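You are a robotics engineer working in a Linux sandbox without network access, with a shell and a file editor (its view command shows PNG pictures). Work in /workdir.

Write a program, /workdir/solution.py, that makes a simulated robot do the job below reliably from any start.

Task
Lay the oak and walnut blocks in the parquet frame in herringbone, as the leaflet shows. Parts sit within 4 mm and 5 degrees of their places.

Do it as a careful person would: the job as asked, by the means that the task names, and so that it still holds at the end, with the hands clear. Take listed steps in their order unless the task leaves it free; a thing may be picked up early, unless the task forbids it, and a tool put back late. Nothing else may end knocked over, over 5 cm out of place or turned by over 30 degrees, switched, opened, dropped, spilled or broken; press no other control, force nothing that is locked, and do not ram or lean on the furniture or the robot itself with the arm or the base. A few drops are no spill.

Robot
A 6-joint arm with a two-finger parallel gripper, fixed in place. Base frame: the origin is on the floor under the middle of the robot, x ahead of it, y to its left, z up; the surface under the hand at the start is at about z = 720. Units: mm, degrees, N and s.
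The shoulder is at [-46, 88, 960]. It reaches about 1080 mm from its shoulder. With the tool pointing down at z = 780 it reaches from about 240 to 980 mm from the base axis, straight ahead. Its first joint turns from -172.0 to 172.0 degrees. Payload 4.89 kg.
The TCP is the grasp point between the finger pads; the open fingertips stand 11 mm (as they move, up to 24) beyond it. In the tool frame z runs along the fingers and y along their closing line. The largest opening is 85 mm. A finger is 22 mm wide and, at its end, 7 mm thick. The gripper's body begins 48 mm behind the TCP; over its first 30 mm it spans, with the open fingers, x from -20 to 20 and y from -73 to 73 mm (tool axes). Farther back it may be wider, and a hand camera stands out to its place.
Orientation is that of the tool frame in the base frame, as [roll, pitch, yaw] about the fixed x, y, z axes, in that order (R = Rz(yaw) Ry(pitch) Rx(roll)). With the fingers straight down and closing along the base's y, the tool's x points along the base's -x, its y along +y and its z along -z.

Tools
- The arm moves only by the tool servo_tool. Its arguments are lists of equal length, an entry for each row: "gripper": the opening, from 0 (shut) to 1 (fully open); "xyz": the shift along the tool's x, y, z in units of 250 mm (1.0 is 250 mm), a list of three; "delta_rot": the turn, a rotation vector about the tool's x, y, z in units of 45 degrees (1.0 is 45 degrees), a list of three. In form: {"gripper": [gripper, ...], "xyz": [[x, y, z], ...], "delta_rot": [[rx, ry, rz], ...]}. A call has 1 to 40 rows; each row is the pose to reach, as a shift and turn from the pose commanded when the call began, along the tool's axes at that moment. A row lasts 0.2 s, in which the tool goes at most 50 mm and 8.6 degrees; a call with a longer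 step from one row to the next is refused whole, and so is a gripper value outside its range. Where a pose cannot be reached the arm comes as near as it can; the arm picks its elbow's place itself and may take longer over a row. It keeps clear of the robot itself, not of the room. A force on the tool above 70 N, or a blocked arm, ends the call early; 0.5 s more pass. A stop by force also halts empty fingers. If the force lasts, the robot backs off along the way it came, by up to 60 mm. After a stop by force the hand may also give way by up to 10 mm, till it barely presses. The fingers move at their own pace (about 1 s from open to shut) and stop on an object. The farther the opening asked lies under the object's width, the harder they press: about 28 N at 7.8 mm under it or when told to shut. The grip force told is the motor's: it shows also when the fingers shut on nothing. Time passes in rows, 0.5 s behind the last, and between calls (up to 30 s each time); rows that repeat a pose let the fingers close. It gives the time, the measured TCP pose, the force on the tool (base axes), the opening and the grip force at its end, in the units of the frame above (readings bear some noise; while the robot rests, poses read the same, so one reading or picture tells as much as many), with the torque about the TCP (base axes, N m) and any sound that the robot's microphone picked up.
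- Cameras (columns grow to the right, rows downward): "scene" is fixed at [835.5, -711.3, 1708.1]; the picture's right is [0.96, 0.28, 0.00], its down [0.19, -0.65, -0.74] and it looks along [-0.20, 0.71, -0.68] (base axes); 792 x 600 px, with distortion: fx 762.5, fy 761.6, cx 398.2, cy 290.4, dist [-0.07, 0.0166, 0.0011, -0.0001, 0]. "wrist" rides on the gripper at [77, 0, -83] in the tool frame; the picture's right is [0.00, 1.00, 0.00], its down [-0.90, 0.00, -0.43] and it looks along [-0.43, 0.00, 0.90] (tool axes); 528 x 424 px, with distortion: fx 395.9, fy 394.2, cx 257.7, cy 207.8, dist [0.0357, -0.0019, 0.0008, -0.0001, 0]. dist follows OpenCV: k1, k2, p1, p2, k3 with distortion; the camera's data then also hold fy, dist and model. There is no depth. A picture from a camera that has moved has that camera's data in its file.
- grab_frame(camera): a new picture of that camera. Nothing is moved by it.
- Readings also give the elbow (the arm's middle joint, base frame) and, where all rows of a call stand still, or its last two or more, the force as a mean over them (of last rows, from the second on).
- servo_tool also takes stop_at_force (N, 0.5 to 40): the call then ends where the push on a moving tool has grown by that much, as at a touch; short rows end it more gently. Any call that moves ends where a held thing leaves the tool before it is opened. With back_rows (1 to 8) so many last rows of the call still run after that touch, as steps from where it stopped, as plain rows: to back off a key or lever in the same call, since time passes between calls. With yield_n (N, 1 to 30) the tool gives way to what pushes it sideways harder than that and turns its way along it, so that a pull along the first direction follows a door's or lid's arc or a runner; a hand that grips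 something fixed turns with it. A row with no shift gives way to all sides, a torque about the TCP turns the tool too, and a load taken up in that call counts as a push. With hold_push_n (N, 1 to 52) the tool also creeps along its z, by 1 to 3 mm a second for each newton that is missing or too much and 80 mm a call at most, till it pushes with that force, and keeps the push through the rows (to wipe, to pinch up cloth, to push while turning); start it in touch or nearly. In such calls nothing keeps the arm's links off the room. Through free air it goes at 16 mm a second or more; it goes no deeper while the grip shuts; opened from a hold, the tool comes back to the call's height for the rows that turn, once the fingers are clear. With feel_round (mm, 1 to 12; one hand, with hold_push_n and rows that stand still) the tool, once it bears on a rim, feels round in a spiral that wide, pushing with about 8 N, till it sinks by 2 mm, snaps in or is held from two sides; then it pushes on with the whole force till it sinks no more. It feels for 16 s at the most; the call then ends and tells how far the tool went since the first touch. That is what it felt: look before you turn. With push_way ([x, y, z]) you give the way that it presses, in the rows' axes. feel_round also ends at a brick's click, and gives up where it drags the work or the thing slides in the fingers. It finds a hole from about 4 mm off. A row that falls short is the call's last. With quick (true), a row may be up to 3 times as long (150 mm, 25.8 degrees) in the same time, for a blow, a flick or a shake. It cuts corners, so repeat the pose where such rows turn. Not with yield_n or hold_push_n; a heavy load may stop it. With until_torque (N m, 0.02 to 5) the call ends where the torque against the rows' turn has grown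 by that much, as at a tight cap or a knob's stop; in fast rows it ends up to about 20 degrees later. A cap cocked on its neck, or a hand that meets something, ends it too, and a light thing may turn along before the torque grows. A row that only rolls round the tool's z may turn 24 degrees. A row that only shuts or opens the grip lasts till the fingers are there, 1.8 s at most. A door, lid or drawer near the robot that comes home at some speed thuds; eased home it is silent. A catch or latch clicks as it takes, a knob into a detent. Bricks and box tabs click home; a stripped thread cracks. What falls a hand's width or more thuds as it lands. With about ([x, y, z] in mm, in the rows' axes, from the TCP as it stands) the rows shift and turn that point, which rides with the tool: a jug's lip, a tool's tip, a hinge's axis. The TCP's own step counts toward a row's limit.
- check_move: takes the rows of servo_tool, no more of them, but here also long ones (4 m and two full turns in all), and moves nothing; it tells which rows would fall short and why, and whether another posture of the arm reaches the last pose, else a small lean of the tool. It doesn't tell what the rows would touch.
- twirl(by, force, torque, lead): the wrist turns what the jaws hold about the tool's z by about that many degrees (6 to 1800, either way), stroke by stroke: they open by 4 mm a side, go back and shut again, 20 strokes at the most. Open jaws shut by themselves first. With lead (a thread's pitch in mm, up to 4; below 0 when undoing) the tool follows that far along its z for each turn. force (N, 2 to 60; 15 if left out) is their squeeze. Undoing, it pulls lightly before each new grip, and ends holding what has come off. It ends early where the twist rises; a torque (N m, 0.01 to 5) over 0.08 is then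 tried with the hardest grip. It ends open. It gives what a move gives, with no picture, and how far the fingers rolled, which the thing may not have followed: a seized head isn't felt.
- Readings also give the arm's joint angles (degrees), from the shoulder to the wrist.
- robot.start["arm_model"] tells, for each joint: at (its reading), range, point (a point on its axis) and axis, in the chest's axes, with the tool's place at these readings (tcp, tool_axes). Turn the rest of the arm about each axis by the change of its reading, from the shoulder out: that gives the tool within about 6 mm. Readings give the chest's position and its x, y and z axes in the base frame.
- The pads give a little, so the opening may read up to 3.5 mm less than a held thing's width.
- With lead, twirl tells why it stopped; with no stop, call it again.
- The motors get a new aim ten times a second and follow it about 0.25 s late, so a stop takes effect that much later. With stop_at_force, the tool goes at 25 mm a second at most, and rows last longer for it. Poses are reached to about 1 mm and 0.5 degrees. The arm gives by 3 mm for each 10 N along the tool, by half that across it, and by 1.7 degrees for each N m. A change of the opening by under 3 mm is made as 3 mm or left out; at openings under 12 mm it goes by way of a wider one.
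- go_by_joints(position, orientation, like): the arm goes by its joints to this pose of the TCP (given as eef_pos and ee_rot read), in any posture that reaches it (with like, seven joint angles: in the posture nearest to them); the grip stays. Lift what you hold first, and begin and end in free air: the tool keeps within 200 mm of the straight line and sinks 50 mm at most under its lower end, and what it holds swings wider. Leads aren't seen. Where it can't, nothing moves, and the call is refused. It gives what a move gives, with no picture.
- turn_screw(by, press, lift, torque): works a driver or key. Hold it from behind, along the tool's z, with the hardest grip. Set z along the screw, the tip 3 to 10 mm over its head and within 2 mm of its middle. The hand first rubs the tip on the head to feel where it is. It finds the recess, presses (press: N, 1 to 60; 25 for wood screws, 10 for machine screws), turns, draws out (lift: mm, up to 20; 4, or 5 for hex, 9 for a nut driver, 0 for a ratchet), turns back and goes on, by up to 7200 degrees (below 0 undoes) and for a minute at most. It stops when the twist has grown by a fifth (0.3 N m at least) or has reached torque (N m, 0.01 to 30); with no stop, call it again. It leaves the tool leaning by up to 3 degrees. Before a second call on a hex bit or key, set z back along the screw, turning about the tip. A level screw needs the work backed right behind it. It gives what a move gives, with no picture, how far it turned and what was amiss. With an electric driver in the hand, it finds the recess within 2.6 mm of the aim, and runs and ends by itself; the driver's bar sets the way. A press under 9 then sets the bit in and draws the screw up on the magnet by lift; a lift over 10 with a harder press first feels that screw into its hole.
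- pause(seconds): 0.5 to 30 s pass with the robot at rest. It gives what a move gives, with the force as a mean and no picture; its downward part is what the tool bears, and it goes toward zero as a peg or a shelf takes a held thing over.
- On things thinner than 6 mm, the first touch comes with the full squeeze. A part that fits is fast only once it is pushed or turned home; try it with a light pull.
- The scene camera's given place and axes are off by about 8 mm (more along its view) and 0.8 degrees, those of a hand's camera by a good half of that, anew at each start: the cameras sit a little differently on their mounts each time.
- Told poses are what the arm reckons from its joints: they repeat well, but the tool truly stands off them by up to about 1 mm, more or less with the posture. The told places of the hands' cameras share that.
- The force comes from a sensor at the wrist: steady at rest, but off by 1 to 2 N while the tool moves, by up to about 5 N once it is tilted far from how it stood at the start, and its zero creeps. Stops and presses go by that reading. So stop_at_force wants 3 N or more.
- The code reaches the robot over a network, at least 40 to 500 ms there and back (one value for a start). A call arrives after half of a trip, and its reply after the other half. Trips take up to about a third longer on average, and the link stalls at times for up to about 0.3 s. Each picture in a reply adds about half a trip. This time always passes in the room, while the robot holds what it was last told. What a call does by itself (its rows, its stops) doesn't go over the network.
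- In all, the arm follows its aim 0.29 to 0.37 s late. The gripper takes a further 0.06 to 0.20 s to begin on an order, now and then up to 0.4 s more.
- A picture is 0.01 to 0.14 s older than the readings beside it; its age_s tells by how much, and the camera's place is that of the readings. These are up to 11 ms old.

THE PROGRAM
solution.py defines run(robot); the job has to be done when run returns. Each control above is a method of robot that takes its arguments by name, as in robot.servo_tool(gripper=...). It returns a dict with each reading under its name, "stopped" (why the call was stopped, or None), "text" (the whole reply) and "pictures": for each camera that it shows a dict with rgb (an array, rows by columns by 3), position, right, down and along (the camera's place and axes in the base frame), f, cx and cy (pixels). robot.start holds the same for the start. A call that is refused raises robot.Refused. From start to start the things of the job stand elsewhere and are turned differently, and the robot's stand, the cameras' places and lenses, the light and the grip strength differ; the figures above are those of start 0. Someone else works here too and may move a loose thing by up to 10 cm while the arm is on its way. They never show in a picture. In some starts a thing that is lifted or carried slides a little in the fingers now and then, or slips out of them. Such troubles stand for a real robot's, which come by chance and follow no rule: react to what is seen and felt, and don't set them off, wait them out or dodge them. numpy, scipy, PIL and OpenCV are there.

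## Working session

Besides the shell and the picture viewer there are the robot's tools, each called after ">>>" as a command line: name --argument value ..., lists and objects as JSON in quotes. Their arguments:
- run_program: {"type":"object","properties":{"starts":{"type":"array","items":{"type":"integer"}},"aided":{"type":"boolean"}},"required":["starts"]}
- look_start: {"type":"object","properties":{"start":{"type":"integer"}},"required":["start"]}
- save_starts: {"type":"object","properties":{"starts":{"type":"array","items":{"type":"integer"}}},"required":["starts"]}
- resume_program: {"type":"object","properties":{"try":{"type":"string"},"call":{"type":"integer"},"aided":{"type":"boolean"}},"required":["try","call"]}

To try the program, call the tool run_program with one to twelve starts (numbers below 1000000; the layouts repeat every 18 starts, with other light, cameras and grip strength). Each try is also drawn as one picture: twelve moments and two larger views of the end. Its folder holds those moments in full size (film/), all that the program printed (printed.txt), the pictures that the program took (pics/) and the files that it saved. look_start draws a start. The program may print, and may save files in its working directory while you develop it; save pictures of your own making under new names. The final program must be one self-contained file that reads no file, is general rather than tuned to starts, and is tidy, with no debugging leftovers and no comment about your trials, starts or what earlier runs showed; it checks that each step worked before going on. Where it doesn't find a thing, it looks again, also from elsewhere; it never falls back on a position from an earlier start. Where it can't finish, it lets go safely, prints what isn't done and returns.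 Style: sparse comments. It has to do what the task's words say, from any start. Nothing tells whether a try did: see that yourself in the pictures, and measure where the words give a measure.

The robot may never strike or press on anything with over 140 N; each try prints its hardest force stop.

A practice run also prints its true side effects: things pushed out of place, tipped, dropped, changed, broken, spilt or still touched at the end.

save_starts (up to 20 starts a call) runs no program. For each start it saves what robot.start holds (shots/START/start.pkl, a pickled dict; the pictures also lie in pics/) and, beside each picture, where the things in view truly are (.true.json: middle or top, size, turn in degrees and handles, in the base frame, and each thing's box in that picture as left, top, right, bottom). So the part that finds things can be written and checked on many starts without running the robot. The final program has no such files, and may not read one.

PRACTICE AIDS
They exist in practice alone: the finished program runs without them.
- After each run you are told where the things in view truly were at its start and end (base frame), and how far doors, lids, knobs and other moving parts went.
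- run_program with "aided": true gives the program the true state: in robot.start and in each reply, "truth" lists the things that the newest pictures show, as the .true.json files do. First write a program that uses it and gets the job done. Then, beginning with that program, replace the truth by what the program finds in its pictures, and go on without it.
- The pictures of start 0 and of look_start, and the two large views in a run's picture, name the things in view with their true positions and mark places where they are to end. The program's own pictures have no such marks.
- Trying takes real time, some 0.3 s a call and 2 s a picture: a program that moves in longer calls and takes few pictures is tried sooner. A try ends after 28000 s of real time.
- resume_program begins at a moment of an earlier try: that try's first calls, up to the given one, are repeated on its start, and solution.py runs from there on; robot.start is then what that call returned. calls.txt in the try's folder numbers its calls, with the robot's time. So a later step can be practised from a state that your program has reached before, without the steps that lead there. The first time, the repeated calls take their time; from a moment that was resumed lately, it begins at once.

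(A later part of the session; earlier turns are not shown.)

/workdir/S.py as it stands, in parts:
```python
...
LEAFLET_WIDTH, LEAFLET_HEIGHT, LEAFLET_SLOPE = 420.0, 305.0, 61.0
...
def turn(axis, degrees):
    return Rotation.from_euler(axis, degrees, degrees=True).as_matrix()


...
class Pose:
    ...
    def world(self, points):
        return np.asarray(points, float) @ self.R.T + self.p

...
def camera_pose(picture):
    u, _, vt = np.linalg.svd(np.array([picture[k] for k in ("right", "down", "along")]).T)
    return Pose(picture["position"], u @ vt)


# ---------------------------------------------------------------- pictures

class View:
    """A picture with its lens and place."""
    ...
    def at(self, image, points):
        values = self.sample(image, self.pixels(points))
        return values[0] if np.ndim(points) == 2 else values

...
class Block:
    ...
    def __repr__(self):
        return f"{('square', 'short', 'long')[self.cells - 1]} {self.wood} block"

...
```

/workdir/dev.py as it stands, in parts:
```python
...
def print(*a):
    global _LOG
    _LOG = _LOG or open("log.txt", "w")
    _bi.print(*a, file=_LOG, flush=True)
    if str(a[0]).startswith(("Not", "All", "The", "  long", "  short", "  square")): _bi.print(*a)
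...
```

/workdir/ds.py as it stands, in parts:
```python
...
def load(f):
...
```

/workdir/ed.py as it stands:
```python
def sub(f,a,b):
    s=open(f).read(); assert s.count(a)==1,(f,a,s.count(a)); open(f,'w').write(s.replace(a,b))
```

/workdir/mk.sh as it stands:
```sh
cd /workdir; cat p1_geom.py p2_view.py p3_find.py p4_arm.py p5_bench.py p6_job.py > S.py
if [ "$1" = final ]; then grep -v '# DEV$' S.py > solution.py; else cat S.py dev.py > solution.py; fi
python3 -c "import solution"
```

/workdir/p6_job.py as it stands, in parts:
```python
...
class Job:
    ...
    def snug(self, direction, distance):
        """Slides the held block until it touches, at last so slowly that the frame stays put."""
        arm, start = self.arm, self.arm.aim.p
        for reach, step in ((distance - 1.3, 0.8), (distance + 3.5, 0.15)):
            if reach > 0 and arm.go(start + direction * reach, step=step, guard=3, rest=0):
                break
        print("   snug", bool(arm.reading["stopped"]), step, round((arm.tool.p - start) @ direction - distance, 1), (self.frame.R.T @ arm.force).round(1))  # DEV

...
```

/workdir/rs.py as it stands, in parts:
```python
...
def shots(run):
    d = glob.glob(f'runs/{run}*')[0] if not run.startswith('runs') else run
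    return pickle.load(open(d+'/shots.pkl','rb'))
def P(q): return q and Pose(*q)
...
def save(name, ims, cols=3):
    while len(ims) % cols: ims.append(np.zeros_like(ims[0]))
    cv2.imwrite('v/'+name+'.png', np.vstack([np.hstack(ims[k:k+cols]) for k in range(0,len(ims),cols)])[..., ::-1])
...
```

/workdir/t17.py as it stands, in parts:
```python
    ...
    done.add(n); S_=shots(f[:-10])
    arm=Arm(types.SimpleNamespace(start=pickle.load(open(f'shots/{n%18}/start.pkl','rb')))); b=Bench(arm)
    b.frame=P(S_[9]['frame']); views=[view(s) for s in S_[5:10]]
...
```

```bash
cd /workdir && ls shots | head -30; ls shots/3 shots/3/pics; cat rs.py; python3 - <<'E'
import json
print(json.load(open('/workdir/shots/3/pics/000_scene.true.json')).__repr__()[:600])
E
```

```text
0
1
10
11
12
13
14
15
16
17
2
3
4
5
6
7
8
9
shots/3:
pics
start.pkl

shots/3/pics:
000_scene.json
000_scene.png
000_scene.true.json
000_wrist.json
000_wrist.png
000_wrist.true.json
import pickle, glob, cv2, numpy as np
from S import *
def shots(run):
    d = glob.glob(f'runs/{run}*')[0] if not run.startswith('runs') else run
    return pickle.load(open(d+'/shots.pkl','rb'))
def P(q): return q and Pose(*q)
def view(s):
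    rgb = cv2.imdecode(s['rgb'], 1)
    pic = dict(rgb=rgb, f=s['f'][0], fy=s['f'][1], cx=s['c'][0], cy=s['c'][1], dist=s['dist'])
    return View(pic, P(s['pose']), P(s['tool']), s['opening'])
def draw_block(img, v, b, col=(0,255,0), sc=1):
    for a, c, _ in b.edges(v.pose.p):
        p = (v.pixels(b.pose.world([a, c]))+0.5)*sc-0.5
        cv2.line(img, tuple((p[0]*16).round().astype(int)), tuple((p[1]*16).round().astype(int)), col, 1, cv2.LINE_AA, 4)
def img(v, sc=1, mask=False):
    a = v.rgb.copy()
    if mask: a[v.free < 0.5] *= 0.6
    return cv2.resize(a.astype('u1'), None, fx=sc, fy=sc, interpolation=cv2.INTER_CUBIC)
def save(name, ims, cols=3):
    while len(ims) % cols: ims.append(np.zeros_like(ims[0]))
    cv2.imwrite('v/'+name+'.png', np.vstack([np.hstack(ims[k:k+cols]) for k in range(0,len(ims),cols)])[..., ::-1])
def sheet(run, idx, name='a', cols=3, sc=1):
    S = shots(run); ims=[]
    for i in idx:
        a = img(view(S[i]), sc); cv2.putText(a, str(i), (5,20), 0, 0.7, (255,0,255), 2); ims.append(a)
    save(name, ims, cols)
{'time_s': 0.0, 'things': [{'name': 'short oak block', 'centre': [244.0, 563.0, 730.0], 'size': [70.0, 35.0, 20.0], 'yaw': 34.0, 'tilt': 0, 'foot_top_z': [720.0, 740.0], 'box': [280, 208, 316, 229]}, {'name': 'square oak block', 'centre': [215.0, 686.0, 730.0], 'size': [35.0, 35.0, 20.0], 'yaw': -39.0, 'tilt': 0, 'foot_top_z': [720.0, 740.0], 'box': [297, 180, 318, 197]}, {'name': 'long walnut block', 'centre': [594.0, 155.0, 730.0], 'size': [105.0, 35.0, 20.0], 'yaw': -56.0, 'tilt': 0, 'foot_top_z': [720.0, 740.0], 'box': [381, 351, 422, 406]}, {'name': 'long walnut block', 'centre': [921.0, 
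```

```bash
cd /workdir && python3 - <<'E'
from ed import sub
sub('p6_job.py', '''        """Slides the held block until it touches, at last so slowly that the frame stays put."""''',
 '''        """Slides the held block until it touches or is home, at last so slowly that the frame stays put."""''')
sub('p6_job.py', '(distance + 3.5, 0.15)', '(distance + 1.0, 0.15)')
E
bash mk.sh
```

```text
(no output)
```

>>> run_program --starts '[163,152,153,154,155,156,157,158,159,160,161]' --aided true

```text
start 163: the program ran to its end; ended at 910 s after 501 calls; force stops 0; side effects: none; picture: runs/022_start163/film.png
truly, at the start (base frame, mm): short oak block middle [258.0, 692.0, 730.0], turned -63.0 degrees; square oak block middle [399.0, 635.0, 730.0], turned 45.0 degrees; long walnut block middle [701.0, 258.0, 730.0], turned 46.0 degrees; long walnut block middle [805.0, 216.0, 730.0], turned 143.0 degrees; long walnut block middle [850.0, 358.0, 730.0], turned -50.0 degrees; short walnut block middle [928.0, 272.0, 730.0], turned -74.0 degrees; square walnut block middle [912.0, 438.0, 730.0], turned 86.0 degrees; square oak block middle [403.0, 718.0, 730.0], turned 32.0 degrees; short oak block middle [318.0, 550.0, 730.0], turned 166.0 degrees; long oak block middle [433.0, 526.0, 730.0], turned 55.0 degrees; long oak block middle [621.0, 680.0, 730.0], turned -23.0 degrees; long oak block middle [503.0, 844.0, 730.0], turned -155.0 degrees; long oak block middle [486.0, 670.0, 730.0], turned 84.0 degrees; square walnut block middle [597.0, 226.0, 730.0], turned 40.0 degrees; short walnut block middle [887.0, 148.0, 730.0], turned -40.0 degrees; long walnut block middle [836.0, 65.0, 730.0], turned 160.0 degrees
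truly, at the end (base frame, mm): short oak block middle [721.0, 414.0, 750.0], turned 135.0 degrees; square oak block middle [610.0, 524.0, 750.0], turned -45.0 degrees; long walnut block middle [610.0, 475.0, 750.0], turned 45.0 degrees; long walnut block middle [561.0, 475.0, 750.0], turned -135.0 degrees; long walnut block middle [659.0, 475.0, 750.0], turned 45.0 degrees; short walnut block middle [696.0, 463.0, 750.0], turned 45.0 degrees; square walnut block middle [586.0, 351.0, 750.0], turned 45.0 degrees; square oak block middle [760.0, 425.0, 750.0], turned -45.0 degrees; short oak block middle [647.0, 537.0, 750.0], turned 135.0 degrees; long oak block middle [684.0, 401.0, 750.0], turned -45.0 degrees; long oak block middle [635.0, 401.0, 750.0], turned -45.0 degrees; long oak block middle [537.0, 401.0, 750.0], turned 135.0 degrees; long oak block middle [586.0, 401.0, 750.0], turned -45.0 degrees; square walnut block middle [733.0, 451.0, 750.0], turned 45.0 degrees; short walnut block middle [623.0, 339.0, 750.0], turned 45.0 degrees; long walnut block middle [660.0, 327.0, 750.0], turned -135.0 degrees
All 16 blocks are laid.
time 909.6 creep [-0.7  0.5] 0.12
worst xy, z, yaw, tilt [1.7 0.  0.1 0. ]

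start 152: the program ran to its end; ended at 906 s after 493 calls; force stops 0; side effects: none; picture: runs/022_start152/film.png
truly, at the start (base frame, mm): short oak block middle [518.0, 638.0, 730.0], turned -10.0 degrees; square oak block middle [619.0, 605.0, 730.0], turned 54.0 degrees; long walnut block middle [639.0, 185.0, 730.0], turned 103.0 degrees; long walnut block middle [741.0, 142.0, 730.0], turned -116.0 degrees; long walnut block middle [500.0, 247.0, 730.0], turned -39.0 degrees; short walnut block middle [715.0, 316.0, 730.0], turned 17.0 degrees; square walnut block middle [686.0, 70.0, 730.0], turned -42.0 degrees; square oak block middle [406.0, 566.0, 730.0], turned 140.0 degrees; short oak block middle [303.0, 622.0, 730.0], turned -43.0 degrees; long oak block middle [593.0, 716.0, 730.0], turned 37.0 degrees; long oak block middle [413.0, 852.0, 730.0], turned 29.0 degrees; long oak block middle [271.0, 780.0, 730.0], turned -118.0 degrees; long oak block middle [389.0, 358.0, 730.0], turned 131.0 degrees; square walnut block middle [790.0, 427.0, 730.0], turned 119.0 degrees; short walnut block middle [826.0, 344.0, 730.0], turned -7.0 degrees; long walnut block middle [909.0, 218.0, 730.0], turned 61.0 degrees
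truly, at the end (base frame, mm): short oak block middle [576.0, 537.0, 750.0], turned -45.0 degrees; square oak block middle [539.0, 524.0, 750.0], turned -45.0 degrees; long walnut block middle [588.0, 475.0, 750.0], turned -135.0 degrees; long walnut block middle [490.0, 475.0, 750.0], turned -135.0 degrees; long walnut block middle [539.0, 475.0, 750.0], turned 45.0 degrees; short walnut block middle [625.0, 463.0, 750.0], turned 45.0 degrees; square walnut block middle [515.0, 351.0, 750.0], turned 45.0 degrees; square oak block middle [687.0, 426.0, 750.0], turned 135.0 degrees; short oak block middle [650.0, 414.0, 750.0], turned 135.0 degrees; long oak block middle [564.0, 401.0, 750.0], turned -45.0 degrees; long oak block middle [515.0, 401.0, 750.0], turned -45.0 degrees; long oak block middle [465.0, 400.0, 750.0], turned 135.0 degrees; long oak block middle [613.0, 401.0, 750.0], turned 135.0 degrees; square walnut block middle [662.0, 451.0, 750.0], turned 45.0 degrees; short walnut block middle [552.0, 339.0, 750.0], turned 45.0 degrees; long walnut block middle [589.0, 327.0, 750.0], turned 45.0 degrees
All 16 blocks are laid.
time 905.7 creep [-0.8  0.5] 0.03
worst xy, z, yaw, tilt [2.3 0.  0.2 0. ]

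start 153: the program ran to its end; ended at 736 s after 397 calls; force stops 0; side effects: none; picture: runs/022_start153/film.png
truly, at the start (base frame, mm): short oak block middle [161.0, 568.0, 730.0], turned -173.0 degrees; square oak block middle [319.0, 747.0, 730.0], turned 163.0 degrees; long walnut block middle [658.0, 113.0, 730.0], turned -39.0 degrees; long walnut block middle [569.0, 106.0, 730.0], turned 145.0 degrees; long walnut block middle [729.0, 177.0, 730.0], turned -136.0 degrees; short walnut block middle [779.0, 273.0, 730.0], turned -18.0 degrees; square walnut block middle [864.0, 51.0, 730.0], turned -173.0 degrees; square oak block middle [265.0, 494.0, 730.0], turned -130.0 degrees; short oak block middle [348.0, 628.0, 730.0], turned 56.0 degrees; long oak block middle [353.0, 322.0, 730.0], turned -41.0 degrees; long oak block middle [371.0, 445.0, 730.0], turned 158.0 degrees; long oak block middle [470.0, 536.0, 730.0], turned -71.0 degrees; long oak block middle [486.0, 687.0, 730.0], turned -103.0 degrees; square walnut block middle [913.0, 252.0, 730.0], turned -123.0 degrees; short walnut block middle [873.0, 147.0, 730.0], turned -57.0 degrees; long walnut block middle [668.0, 12.0, 730.0], turned -36.0 degrees
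truly, at the end (base frame, mm): short oak block middle [651.0, 342.0, 750.0], turned -45.0 degrees; square oak block middle [689.0, 354.0, 750.0], turned 135.0 degrees; long walnut block middle [491.0, 404.0, 750.0], turned 45.0 degrees; long walnut block middle [589.0, 404.0, 750.0], turned -135.0 degrees; long walnut block middle [540.0, 404.0, 750.0], turned -135.0 degrees; short walnut block middle [626.0, 391.0, 750.0], turned 45.0 degrees; square walnut block middle [514.0, 279.0, 750.0], turned -135.0 degrees; square oak block middle [540.0, 453.0, 750.0], turned 135.0 degrees; short oak block middle [577.0, 465.0, 750.0], turned -45.0 degrees; long oak block middle [564.0, 330.0, 750.0], turned -45.0 degrees; long oak block middle [515.0, 330.0, 750.0], turned 135.0 degrees; long oak block middle [614.0, 330.0, 750.0], turned 135.0 degrees; long oak block middle [466.0, 329.0, 750.0], turned 135.0 degrees; square walnut block middle [663.0, 379.0, 750.0], turned -135.0 degrees; short walnut block middle [552.0, 268.0, 750.0], turned 45.0 degrees; long walnut block middle [589.0, 256.0, 750.0], turned 45.0 degrees
All 16 blocks are laid.
time 735.3 creep [0.2 0.5] -0.03
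worst xy, z, yaw, tilt [1.9 0.  0.1 0. ]

start 154: the program ran to its end; ended at 902 s after 515 calls; force stops 0; side effects: none; picture: runs/022_start154/film.png
truly, at the start (base frame, mm): short oak block middle [204.0, 643.0, 730.0], turned -54.0 degrees; square oak block middle [531.0, 613.0, 730.0], turned -38.0 degrees; long walnut block middle [970.0, 294.0, 730.0], turned 139.0 degrees; long walnut block middle [720.0, 289.0, 730.0], turned -44.0 degrees; long walnut block middle [748.0, 185.0, 730.0], turned 57.0 degrees; short walnut block middle [896.0, 206.0, 730.0], turned 89.0 degrees; square walnut block middle [864.0, 362.0, 730.0], turned -166.0 degrees; square oak block middle [367.0, 603.0, 730.0], turned -24.0 degrees; short oak block middle [285.0, 683.0, 730.0], turned -35.0 degrees; long oak block middle [402.0, 535.0, 730.0], turned -154.0 degrees; long oak block middle [422.0, 688.0, 730.0], turned 118.0 degrees; long oak block middle [500.0, 804.0, 730.0], turned 12.0 degrees; long oak block middle [578.0, 718.0, 730.0], turned 144.0 degrees; square walnut block middle [789.0, 392.0, 730.0], turned -89.0 degrees; short walnut block middle [785.0, 87.0, 730.0], turned 170.0 degrees; long walnut block middle [731.0, 557.0, 730.0], turned 132.0 degrees
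truly, at the end (base frame, mm): short oak block middle [686.0, 448.0, 750.0], turned 135.0 degrees; square oak block middle [575.0, 559.0, 750.0], turned -45.0 degrees; long walnut block middle [624.0, 361.0, 750.0], turned -135.0 degrees; long walnut block middle [624.0, 510.0, 750.0], turned 45.0 degrees; long walnut block middle [525.0, 510.0, 750.0], turned 45.0 degrees; short walnut block middle [661.0, 497.0, 750.0], turned 45.0 degrees; square walnut block middle [550.0, 386.0, 750.0], turned -135.0 degrees; square oak block middle [723.0, 460.0, 750.0], turned -45.0 degrees; short oak block middle [612.0, 571.0, 750.0], turned 135.0 degrees; long oak block middle [649.0, 436.0, 750.0], turned 135.0 degrees; long oak block middle [550.0, 435.0, 750.0], turned -45.0 degrees; long oak block middle [501.0, 435.0, 750.0], turned -45.0 degrees; long oak block middle [599.0, 436.0, 750.0], turned 135.0 degrees; square walnut block middle [698.0, 485.0, 750.0], turned -135.0 degrees; short walnut block middle [587.0, 374.0, 750.0], turned -135.0 degrees; long walnut block middle [575.0, 510.0, 750.0], turned -135.0 degrees
All 16 blocks are laid.
time 902.0 creep [-0.6 -0.1] 0.06
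worst xy, z, yaw, tilt [1.4 0.  0.1 0. ]

start 155: the program ran to its end; ended at 945 s after 521 calls; force stops 0; side effects: none; picture: runs/022_start155/film.png
truly, at the start (base frame, mm): short oak block middle [301.0, 528.0, 730.0], turned 53.0 degrees; long walnut block middle [700.0, 140.0, 730.0], turned -46.0 degrees; long walnut block middle [995.0, 325.0, 730.0], turned -59.0 degrees; long walnut block middle [871.0, 283.0, 730.0], turned 150.0 degrees; short walnut block middle [802.0, 74.0, 730.0], turned -50.0 degrees; square walnut block middle [735.0, 16.0, 730.0], turned 13.0 degrees; square oak block middle [597.0, 558.0, 730.0], turned 43.0 degrees; short oak block middle [399.0, 580.0, 730.0], turned 146.0 degrees; long oak block middle [456.0, 480.0, 730.0], turned -59.0 degrees; long oak block middle [255.0, 601.0, 730.0], turned -125.0 degrees; long oak block middle [448.0, 684.0, 730.0], turned -159.0 degrees; long oak block middle [537.0, 654.0, 730.0], turned 53.0 degrees; square walnut block middle [851.0, 146.0, 730.0], turned -141.0 degrees; short walnut block middle [960.0, 170.0, 730.0], turned 98.0 degrees; long walnut block middle [777.0, 200.0, 730.0], turned 129.0 degrees; spike ring middle [904.0, -93.0, 728.0], turned -112.0 degrees
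truly, at the end (base frame, mm): short oak block middle [721.0, 342.0, 750.0], turned -45.0 degrees; square oak block middle [758.0, 354.0, 750.0], turned 135.0 degrees; long walnut block middle [659.0, 403.0, 750.0], turned 45.0 degrees; long walnut block middle [660.0, 255.0, 750.0], turned 45.0 degrees; long walnut block middle [561.0, 403.0, 750.0], turned -135.0 degrees; short walnut block middle [696.0, 391.0, 750.0], turned 45.0 degrees; square walnut block middle [586.0, 280.0, 750.0], turned 45.0 degrees; square oak block middle [610.0, 453.0, 750.0], turned 135.0 degrees; short oak block middle [647.0, 465.0, 750.0], turned 135.0 degrees; long oak block middle [684.0, 329.0, 750.0], turned 135.0 degrees; long oak block middle [535.0, 328.0, 750.0], turned 135.0 degrees; long oak block middle [585.0, 329.0, 750.0], turned 135.0 degrees; long oak block middle [635.0, 329.0, 750.0], turned -45.0 degrees; square walnut block middle [733.0, 379.0, 750.0], turned -135.0 degrees; short walnut block middle [622.0, 267.0, 750.0], turned 45.0 degrees; long walnut block middle [610.0, 403.0, 750.0], turned -135.0 degrees
All 16 blocks are laid.
time 944.6 creep [-0.   0.3] -0.01
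worst xy, z, yaw, tilt [2.1 0.  0.  0. ]

start 156: the program ran to its end; ended at 803 s after 429 calls; force stops 0; side effects: none; picture: runs/022_start156/film.png
truly, at the start (base frame, mm): short oak block middle [281.0, 847.0, 730.0], turned -124.0 degrees; square oak block middle [457.0, 835.0, 730.0], turned 162.0 degrees; long walnut block middle [722.0, 307.0, 730.0], turned -13.0 degrees; long walnut block middle [804.0, 195.0, 730.0], turned -165.0 degrees; long walnut block middle [770.0, 423.0, 730.0], turned 27.0 degrees; short walnut block middle [719.0, 140.0, 730.0], turned -33.0 degrees; square walnut block middle [609.0, 236.0, 730.0], turned -13.0 degrees; square oak block middle [433.0, 609.0, 730.0], turned -51.0 degrees; short oak block middle [311.0, 711.0, 730.0], turned -138.0 degrees; long oak block middle [375.0, 530.0, 730.0], turned -128.0 degrees; long oak block middle [625.0, 670.0, 730.0], turned 140.0 degrees; long oak block middle [440.0, 737.0, 730.0], turned -28.0 degrees; long oak block middle [225.0, 622.0, 730.0], turned 129.0 degrees; square walnut block middle [860.0, 284.0, 730.0], turned -26.0 degrees; short walnut block middle [893.0, 418.0, 730.0], turned -159.0 degrees; long walnut block middle [741.0, 556.0, 730.0], turned 149.0 degrees
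truly, at the end (base frame, mm): short oak block middle [651.0, 483.0, 750.0], turned 135.0 degrees; square oak block middle [688.0, 495.0, 750.0], turned 135.0 degrees; long walnut block middle [490.0, 545.0, 750.0], turned 45.0 degrees; long walnut block middle [588.0, 395.0, 750.0], turned -135.0 degrees; long walnut block middle [589.0, 545.0, 750.0], turned 45.0 degrees; short walnut block middle [626.0, 532.0, 750.0], turned 45.0 degrees; square walnut block middle [663.0, 520.0, 750.0], turned 45.0 degrees; square oak block middle [540.0, 594.0, 750.0], turned -45.0 degrees; short oak block middle [577.0, 606.0, 750.0], turned 135.0 degrees; long oak block middle [564.0, 471.0, 750.0], turned 135.0 degrees; long oak block middle [614.0, 471.0, 750.0], turned 135.0 degrees; long oak block middle [515.0, 471.0, 750.0], turned -45.0 degrees; long oak block middle [465.0, 469.0, 750.0], turned -45.0 degrees; square walnut block middle [515.0, 421.0, 750.0], turned 45.0 degrees; short walnut block middle [551.0, 408.0, 750.0], turned -135.0 degrees; long walnut block middle [540.0, 545.0, 750.0], turned -135.0 degrees
All 16 blocks are laid.
time 802.8 creep [ 0.1 -0. ] -0.04
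worst xy, z, yaw, tilt [1.3 0.  0.1 0. ]

start 157: the program ran to its end; ended at 801 s after 427 calls; force stops 0; side effects: none; picture: runs/022_start157/film.png
truly, at the start (base frame, mm): short oak block middle [399.0, 603.0, 730.0], turned 60.0 degrees; square oak block middle [301.0, 568.0, 730.0], turned 62.0 degrees; long walnut block middle [653.0, 141.0, 730.0], turned 162.0 degrees; long walnut block middle [586.0, 79.0, 730.0], turned -55.0 degrees; long walnut block middle [428.0, 177.0, 730.0], turned 128.0 degrees; short walnut block middle [864.0, 217.0, 730.0], turned -19.0 degrees; square walnut block middle [675.0, 23.0, 730.0], turned 118.0 degrees; square oak block middle [513.0, 702.0, 730.0], turned -128.0 degrees; short oak block middle [231.0, 519.0, 730.0], turned 65.0 degrees; long oak block middle [409.0, 487.0, 730.0], turned -45.0 degrees; long oak block middle [502.0, 572.0, 730.0], turned -87.0 degrees; square walnut block middle [782.0, 35.0, 730.0], turned 146.0 degrees; short walnut block middle [831.0, 140.0, 730.0], turned -62.0 degrees; long walnut block middle [736.0, 201.0, 730.0], turned -84.0 degrees; spike ring middle [798.0, -129.0, 728.0], turned -112.0 degrees; spike ring middle [861.0, -66.0, 728.0], turned -66.0 degrees
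truly, at the end (base frame, mm): short oak block middle [541.0, 429.0, 750.0], turned -45.0 degrees; square oak block middle [504.0, 417.0, 750.0], turned -45.0 degrees; long walnut block middle [553.0, 368.0, 750.0], turned -135.0 degrees; long walnut block middle [554.0, 220.0, 750.0], turned 45.0 degrees; long walnut block middle [504.0, 368.0, 750.0], turned -135.0 degrees; short walnut block middle [590.0, 356.0, 750.0], turned 45.0 degrees; square walnut block middle [627.0, 343.0, 750.0], turned 45.0 degrees; square oak block middle [652.0, 319.0, 750.0], turned 135.0 degrees; short oak block middle [615.0, 306.0, 750.0], turned -45.0 degrees; long oak block middle [430.0, 294.0, 750.0], turned -45.0 degrees; long oak block middle [578.0, 294.0, 750.0], turned -45.0 degrees; long oak block middle [529.0, 294.0, 750.0], turned -45.0 degrees; long oak block middle [480.0, 294.0, 750.0], turned 135.0 degrees; square walnut block middle [480.0, 245.0, 750.0], turned -135.0 degrees; short walnut block middle [517.0, 232.0, 750.0], turned 45.0 degrees; long walnut block middle [455.0, 368.0, 750.0], turned -135.0 degrees
All 16 blocks are laid.
time 801.0 creep [-0.3  0.1] -0.1
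worst xy, z, yaw, tilt [2.  0.  0.4 0. ]

start 158: the program ran to its end; ended at 1204 s after 642 calls; force stops 0; side effects: none; picture: runs/022_start158/film.png
truly, at the start (base frame, mm): short oak block middle [253.0, 597.0, 730.0], turned -15.0 degrees; square oak block middle [300.0, 450.0, 730.0], turned 0.0 degrees; long walnut block middle [641.0, 151.0, 730.0], turned -56.0 degrees; long walnut block middle [823.0, 101.0, 730.0], turned -153.0 degrees; long walnut block middle [761.0, 208.0, 730.0], turned -12.0 degrees; short walnut block middle [720.0, 63.0, 730.0], turned 130.0 degrees; square walnut block middle [1027.0, 270.0, 730.0], turned 174.0 degrees; square oak block middle [542.0, 732.0, 730.0], turned 71.0 degrees; short oak block middle [394.0, 789.0, 730.0], turned -3.0 degrees; long oak block middle [382.0, 468.0, 730.0], turned -50.0 degrees; long oak block middle [456.0, 554.0, 730.0], turned -28.0 degrees; long oak block middle [349.0, 637.0, 730.0], turned -46.0 degrees; long oak block middle [493.0, 629.0, 730.0], turned -62.0 degrees; square walnut block middle [809.0, 290.0, 730.0], turned 173.0 degrees; short walnut block middle [902.0, 202.0, 730.0], turned 170.0 degrees; long walnut block middle [958.0, 381.0, 730.0], turned 34.0 degrees
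truly, at the end (base frame, mm): short oak block middle [612.0, 501.0, 750.0], turned -45.0 degrees; square oak block middle [575.0, 488.0, 750.0], turned -45.0 degrees; long walnut block middle [575.0, 439.0, 750.0], turned 45.0 degrees; long walnut block middle [526.0, 439.0, 750.0], turned -135.0 degrees; long walnut block middle [624.0, 439.0, 750.0], turned 45.0 degrees; short walnut block middle [661.0, 427.0, 750.0], turned -135.0 degrees; square walnut block middle [549.0, 314.0, 750.0], turned -135.0 degrees; square oak block middle [722.0, 390.0, 750.0], turned 135.0 degrees; short oak block middle [686.0, 377.0, 750.0], turned 135.0 degrees; long oak block middle [599.0, 365.0, 750.0], turned 135.0 degrees; long oak block middle [649.0, 365.0, 750.0], turned -45.0 degrees; long oak block middle [501.0, 365.0, 750.0], turned 135.0 degrees; long oak block middle [550.0, 365.0, 750.0], turned 135.0 degrees; square walnut block middle [698.0, 415.0, 750.0], turned -135.0 degrees; short walnut block middle [587.0, 303.0, 750.0], turned -135.0 degrees; long walnut block middle [623.0, 290.0, 750.0], turned 45.0 degrees
All 16 blocks are laid.
time 1203.9 creep [-0.4  0.2] 0.03
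worst xy, z, yaw, tilt [2.7 0.  0.1 0. ]

start 159: the program ran to its end; ended at 761 s after 415 calls; force stops 0; side effects: none; picture: runs/022_start159/film.png
truly, at the start (base frame, mm): short oak block middle [220.0, 794.0, 730.0], turned -160.0 degrees; square oak block middle [513.0, 678.0, 730.0], turned 6.0 degrees; long walnut block middle [624.0, 278.0, 730.0], turned -54.0 degrees; long walnut block middle [692.0, 386.0, 730.0], turned -144.0 degrees; long walnut block middle [762.0, 134.0, 730.0], turned -143.0 degrees; short walnut block middle [870.0, 358.0, 730.0], turned -52.0 degrees; square walnut block middle [510.0, 302.0, 730.0], turned 148.0 degrees; square oak block middle [447.0, 736.0, 730.0], turned 106.0 degrees; short oak block middle [358.0, 570.0, 730.0], turned -166.0 degrees; long oak block middle [242.0, 603.0, 730.0], turned -39.0 degrees; long oak block middle [421.0, 643.0, 730.0], turned -32.0 degrees; long oak block middle [367.0, 852.0, 730.0], turned 143.0 degrees; long oak block middle [705.0, 592.0, 730.0], turned 120.0 degrees; square walnut block middle [776.0, 454.0, 730.0], turned -95.0 degrees; short walnut block middle [764.0, 262.0, 730.0], turned -6.0 degrees; long walnut block middle [925.0, 492.0, 730.0], turned 31.0 degrees
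truly, at the end (base frame, mm): short oak block middle [650.0, 484.0, 750.0], turned 135.0 degrees; square oak block middle [539.0, 595.0, 750.0], turned -45.0 degrees; long walnut block middle [588.0, 545.0, 750.0], turned 45.0 degrees; long walnut block middle [539.0, 545.0, 750.0], turned -135.0 degrees; long walnut block middle [490.0, 545.0, 750.0], turned -135.0 degrees; short walnut block middle [552.0, 409.0, 750.0], turned 45.0 degrees; square walnut block middle [662.0, 521.0, 750.0], turned 45.0 degrees; square oak block middle [688.0, 496.0, 750.0], turned 135.0 degrees; short oak block middle [576.0, 607.0, 750.0], turned 135.0 degrees; long oak block middle [515.0, 471.0, 750.0], turned 135.0 degrees; long oak block middle [564.0, 471.0, 750.0], turned -45.0 degrees; long oak block middle [465.0, 470.0, 750.0], turned -45.0 degrees; long oak block middle [614.0, 471.0, 750.0], turned -44.0 degrees; square walnut block middle [514.0, 421.0, 750.0], turned -135.0 degrees; short walnut block middle [625.0, 533.0, 750.0], turned 45.0 degrees; long walnut block middle [589.0, 397.0, 750.0], turned 45.0 degrees
All 16 blocks are laid.
time 761.2 creep [-0.5  0. ] 0.18
worst xy, z, yaw, tilt [1.4 0.  0.7 0. ]

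start 160: the program ran to its end; ended at 914 s after 519 calls; force stops 0; side effects: none; picture: runs/022_start160/film.png
truly, at the start (base frame, mm): short oak block middle [318.0, 454.0, 730.0], turned 21.0 degrees; square oak block middle [424.0, 323.0, 730.0], turned -49.0 degrees; long walnut block middle [628.0, 213.0, 730.0], turned -119.0 degrees; long walnut block middle [858.0, 309.0, 730.0], turned 45.0 degrees; long walnut block middle [734.0, 271.0, 730.0], turned -50.0 degrees; short walnut block middle [700.0, 154.0, 730.0], turned 37.0 degrees; square walnut block middle [730.0, 95.0, 730.0], turned -143.0 degrees; square oak block middle [326.0, 689.0, 730.0], turned -176.0 degrees; short oak block middle [240.0, 716.0, 730.0], turned 1.0 degrees; long oak block middle [477.0, 670.0, 730.0], turned -15.0 degrees; long oak block middle [375.0, 514.0, 730.0], turned -45.0 degrees; long oak block middle [403.0, 589.0, 730.0], turned -63.0 degrees; long oak block middle [452.0, 838.0, 730.0], turned 29.0 degrees; square walnut block middle [978.0, 260.0, 730.0], turned -97.0 degrees; short walnut block middle [845.0, 144.0, 730.0], turned 30.0 degrees; long walnut block middle [835.0, 432.0, 730.0], turned -114.0 degrees
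truly, at the end (base frame, mm): short oak block middle [576.0, 535.0, 750.0], turned -45.0 degrees; square oak block middle [540.0, 523.0, 750.0], turned -45.0 degrees; long walnut block middle [539.0, 474.0, 750.0], turned -135.0 degrees; long walnut block middle [589.0, 326.0, 750.0], turned 45.0 degrees; long walnut block middle [589.0, 474.0, 750.0], turned 45.0 degrees; short walnut block middle [626.0, 462.0, 750.0], turned 45.0 degrees; square walnut block middle [663.0, 449.0, 750.0], turned -135.0 degrees; square oak block middle [688.0, 424.0, 750.0], turned 135.0 degrees; short oak block middle [650.0, 412.0, 750.0], turned 135.0 degrees; long oak block middle [515.0, 400.0, 750.0], turned -45.0 degrees; long oak block middle [614.0, 400.0, 750.0], turned 135.0 degrees; long oak block middle [564.0, 400.0, 750.0], turned 135.0 degrees; long oak block middle [466.0, 400.0, 750.0], turned -45.0 degrees; square walnut block middle [515.0, 350.0, 750.0], turned -135.0 degrees; short walnut block middle [552.0, 338.0, 750.0], turned 45.0 degrees; long walnut block middle [490.0, 474.0, 750.0], turned -135.0 degrees
All 16 blocks are laid.
time 914.2 creep [-0.4  0. ] -0.01
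worst xy, z, yaw, tilt [2.1 0.  0.1 0. ]

start 161: the program ran to its end; ended at 978 s after 463 calls; force stops 0; side effects: none; picture: runs/022_start161/film.png
truly, at the start (base frame, mm): short oak block middle [562.0, 762.0, 730.0], turned 109.0 degrees; square oak block middle [548.0, 519.0, 730.0], turned 99.0 degrees; long walnut block middle [700.0, 142.0, 730.0], turned -55.0 degrees; long walnut block middle [871.0, 16.0, 730.0], turned -150.0 degrees; long walnut block middle [790.0, 264.0, 730.0], turned -144.0 degrees; short walnut block middle [859.0, 176.0, 730.0], turned -19.0 degrees; square walnut block middle [779.0, 49.0, 730.0], turned -145.0 degrees; square oak block middle [489.0, 649.0, 730.0], turned -74.0 degrees; short oak block middle [325.0, 579.0, 730.0], turned 83.0 degrees; long oak block middle [384.0, 466.0, 730.0], turned -61.0 degrees; long oak block middle [866.0, 459.0, 730.0], turned 133.0 degrees; long oak block middle [460.0, 492.0, 730.0], turned -42.0 degrees; long oak block middle [590.0, 637.0, 730.0], turned 56.0 degrees; square walnut block middle [990.0, 173.0, 730.0], turned -126.0 degrees; short walnut block middle [1051.0, 237.0, 730.0], turned -125.0 degrees; long walnut block middle [949.0, 256.0, 730.0], turned 32.0 degrees
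truly, at the end (base frame, mm): short oak block middle [683.0, 500.0, 750.0], turned -45.0 degrees; square oak block middle [646.0, 488.0, 750.0], turned 135.0 degrees; long walnut block middle [695.0, 438.0, 750.0], turned 45.0 degrees; long walnut block middle [695.0, 291.0, 750.0], turned -135.0 degrees; long walnut block middle [646.0, 438.0, 750.0], turned -135.0 degrees; short walnut block middle [732.0, 426.0, 750.0], turned 45.0 degrees; square walnut block middle [769.0, 414.0, 750.0], turned -135.0 degrees; square oak block middle [794.0, 389.0, 750.0], turned -45.0 degrees; short oak block middle [757.0, 377.0, 750.0], turned -45.0 degrees; long oak block middle [621.0, 364.0, 750.0], turned 135.0 degrees; long oak block middle [572.0, 364.0, 750.0], turned 135.0 degrees; long oak block middle [720.0, 364.0, 750.0], turned -45.0 degrees; long oak block middle [670.0, 364.0, 750.0], turned -45.0 degrees; square walnut block middle [621.0, 315.0, 750.0], turned -135.0 degrees; short walnut block middle [658.0, 303.0, 750.0], turned -135.0 degrees; long walnut block middle [596.0, 438.0, 750.0], turned 45.0 degrees
All 16 blocks are laid.
time 977.4 creep [-0.2  0. ] -0.24
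worst xy, z, yaw, tilt [1.3 0.  0.2 0. ]
```

```bash
cd /workdir; grep -h -E "^!" runs/022_*/log.txt | awk '{print $2}' | sort | uniq -c; grep -E "^! (trouble|wrong|miss)" runs/022_*/log.txt | cut -c1-150 | head -20; cat > t22.py <<'E'
from rs import *
import sys
ims=[]
for d in sorted(glob.glob('runs/021_*')+glob.glob('runs/022_*'), key=lambda d:int(d.split('start')[1])%18):
    n=int(d.split('start')[1])
    if n==163: continue
    S=shots(d); L=P(S[-1]['leaflet'])
    st=pickle.load(open(f'shots/{n%18}/start.pkl','rb'))
    st=st.get('start',st) if 'pictures' not in st else st
    pic=st['pictures']['scene']; v=View(pic,camera_pose(pic))
    x,y=np.meshgrid(np.arange(-240,240,1.2),np.arange(330,-30,-1.2))
    pts=L.world(np.stack([x,y,0*x],-1)@turn('x',LEAFLET_SLOPE).T)
    a=np.clip(v.at(v.rgb,pts),0,255).astype('u1').copy(); cv2.putText(a,str(n%18),(5,20),0,0.7,(255,0,255),2); ims.append(a)
save('a',ims,4)
E
python3 t22.py
```

```text
     14 dropped
```

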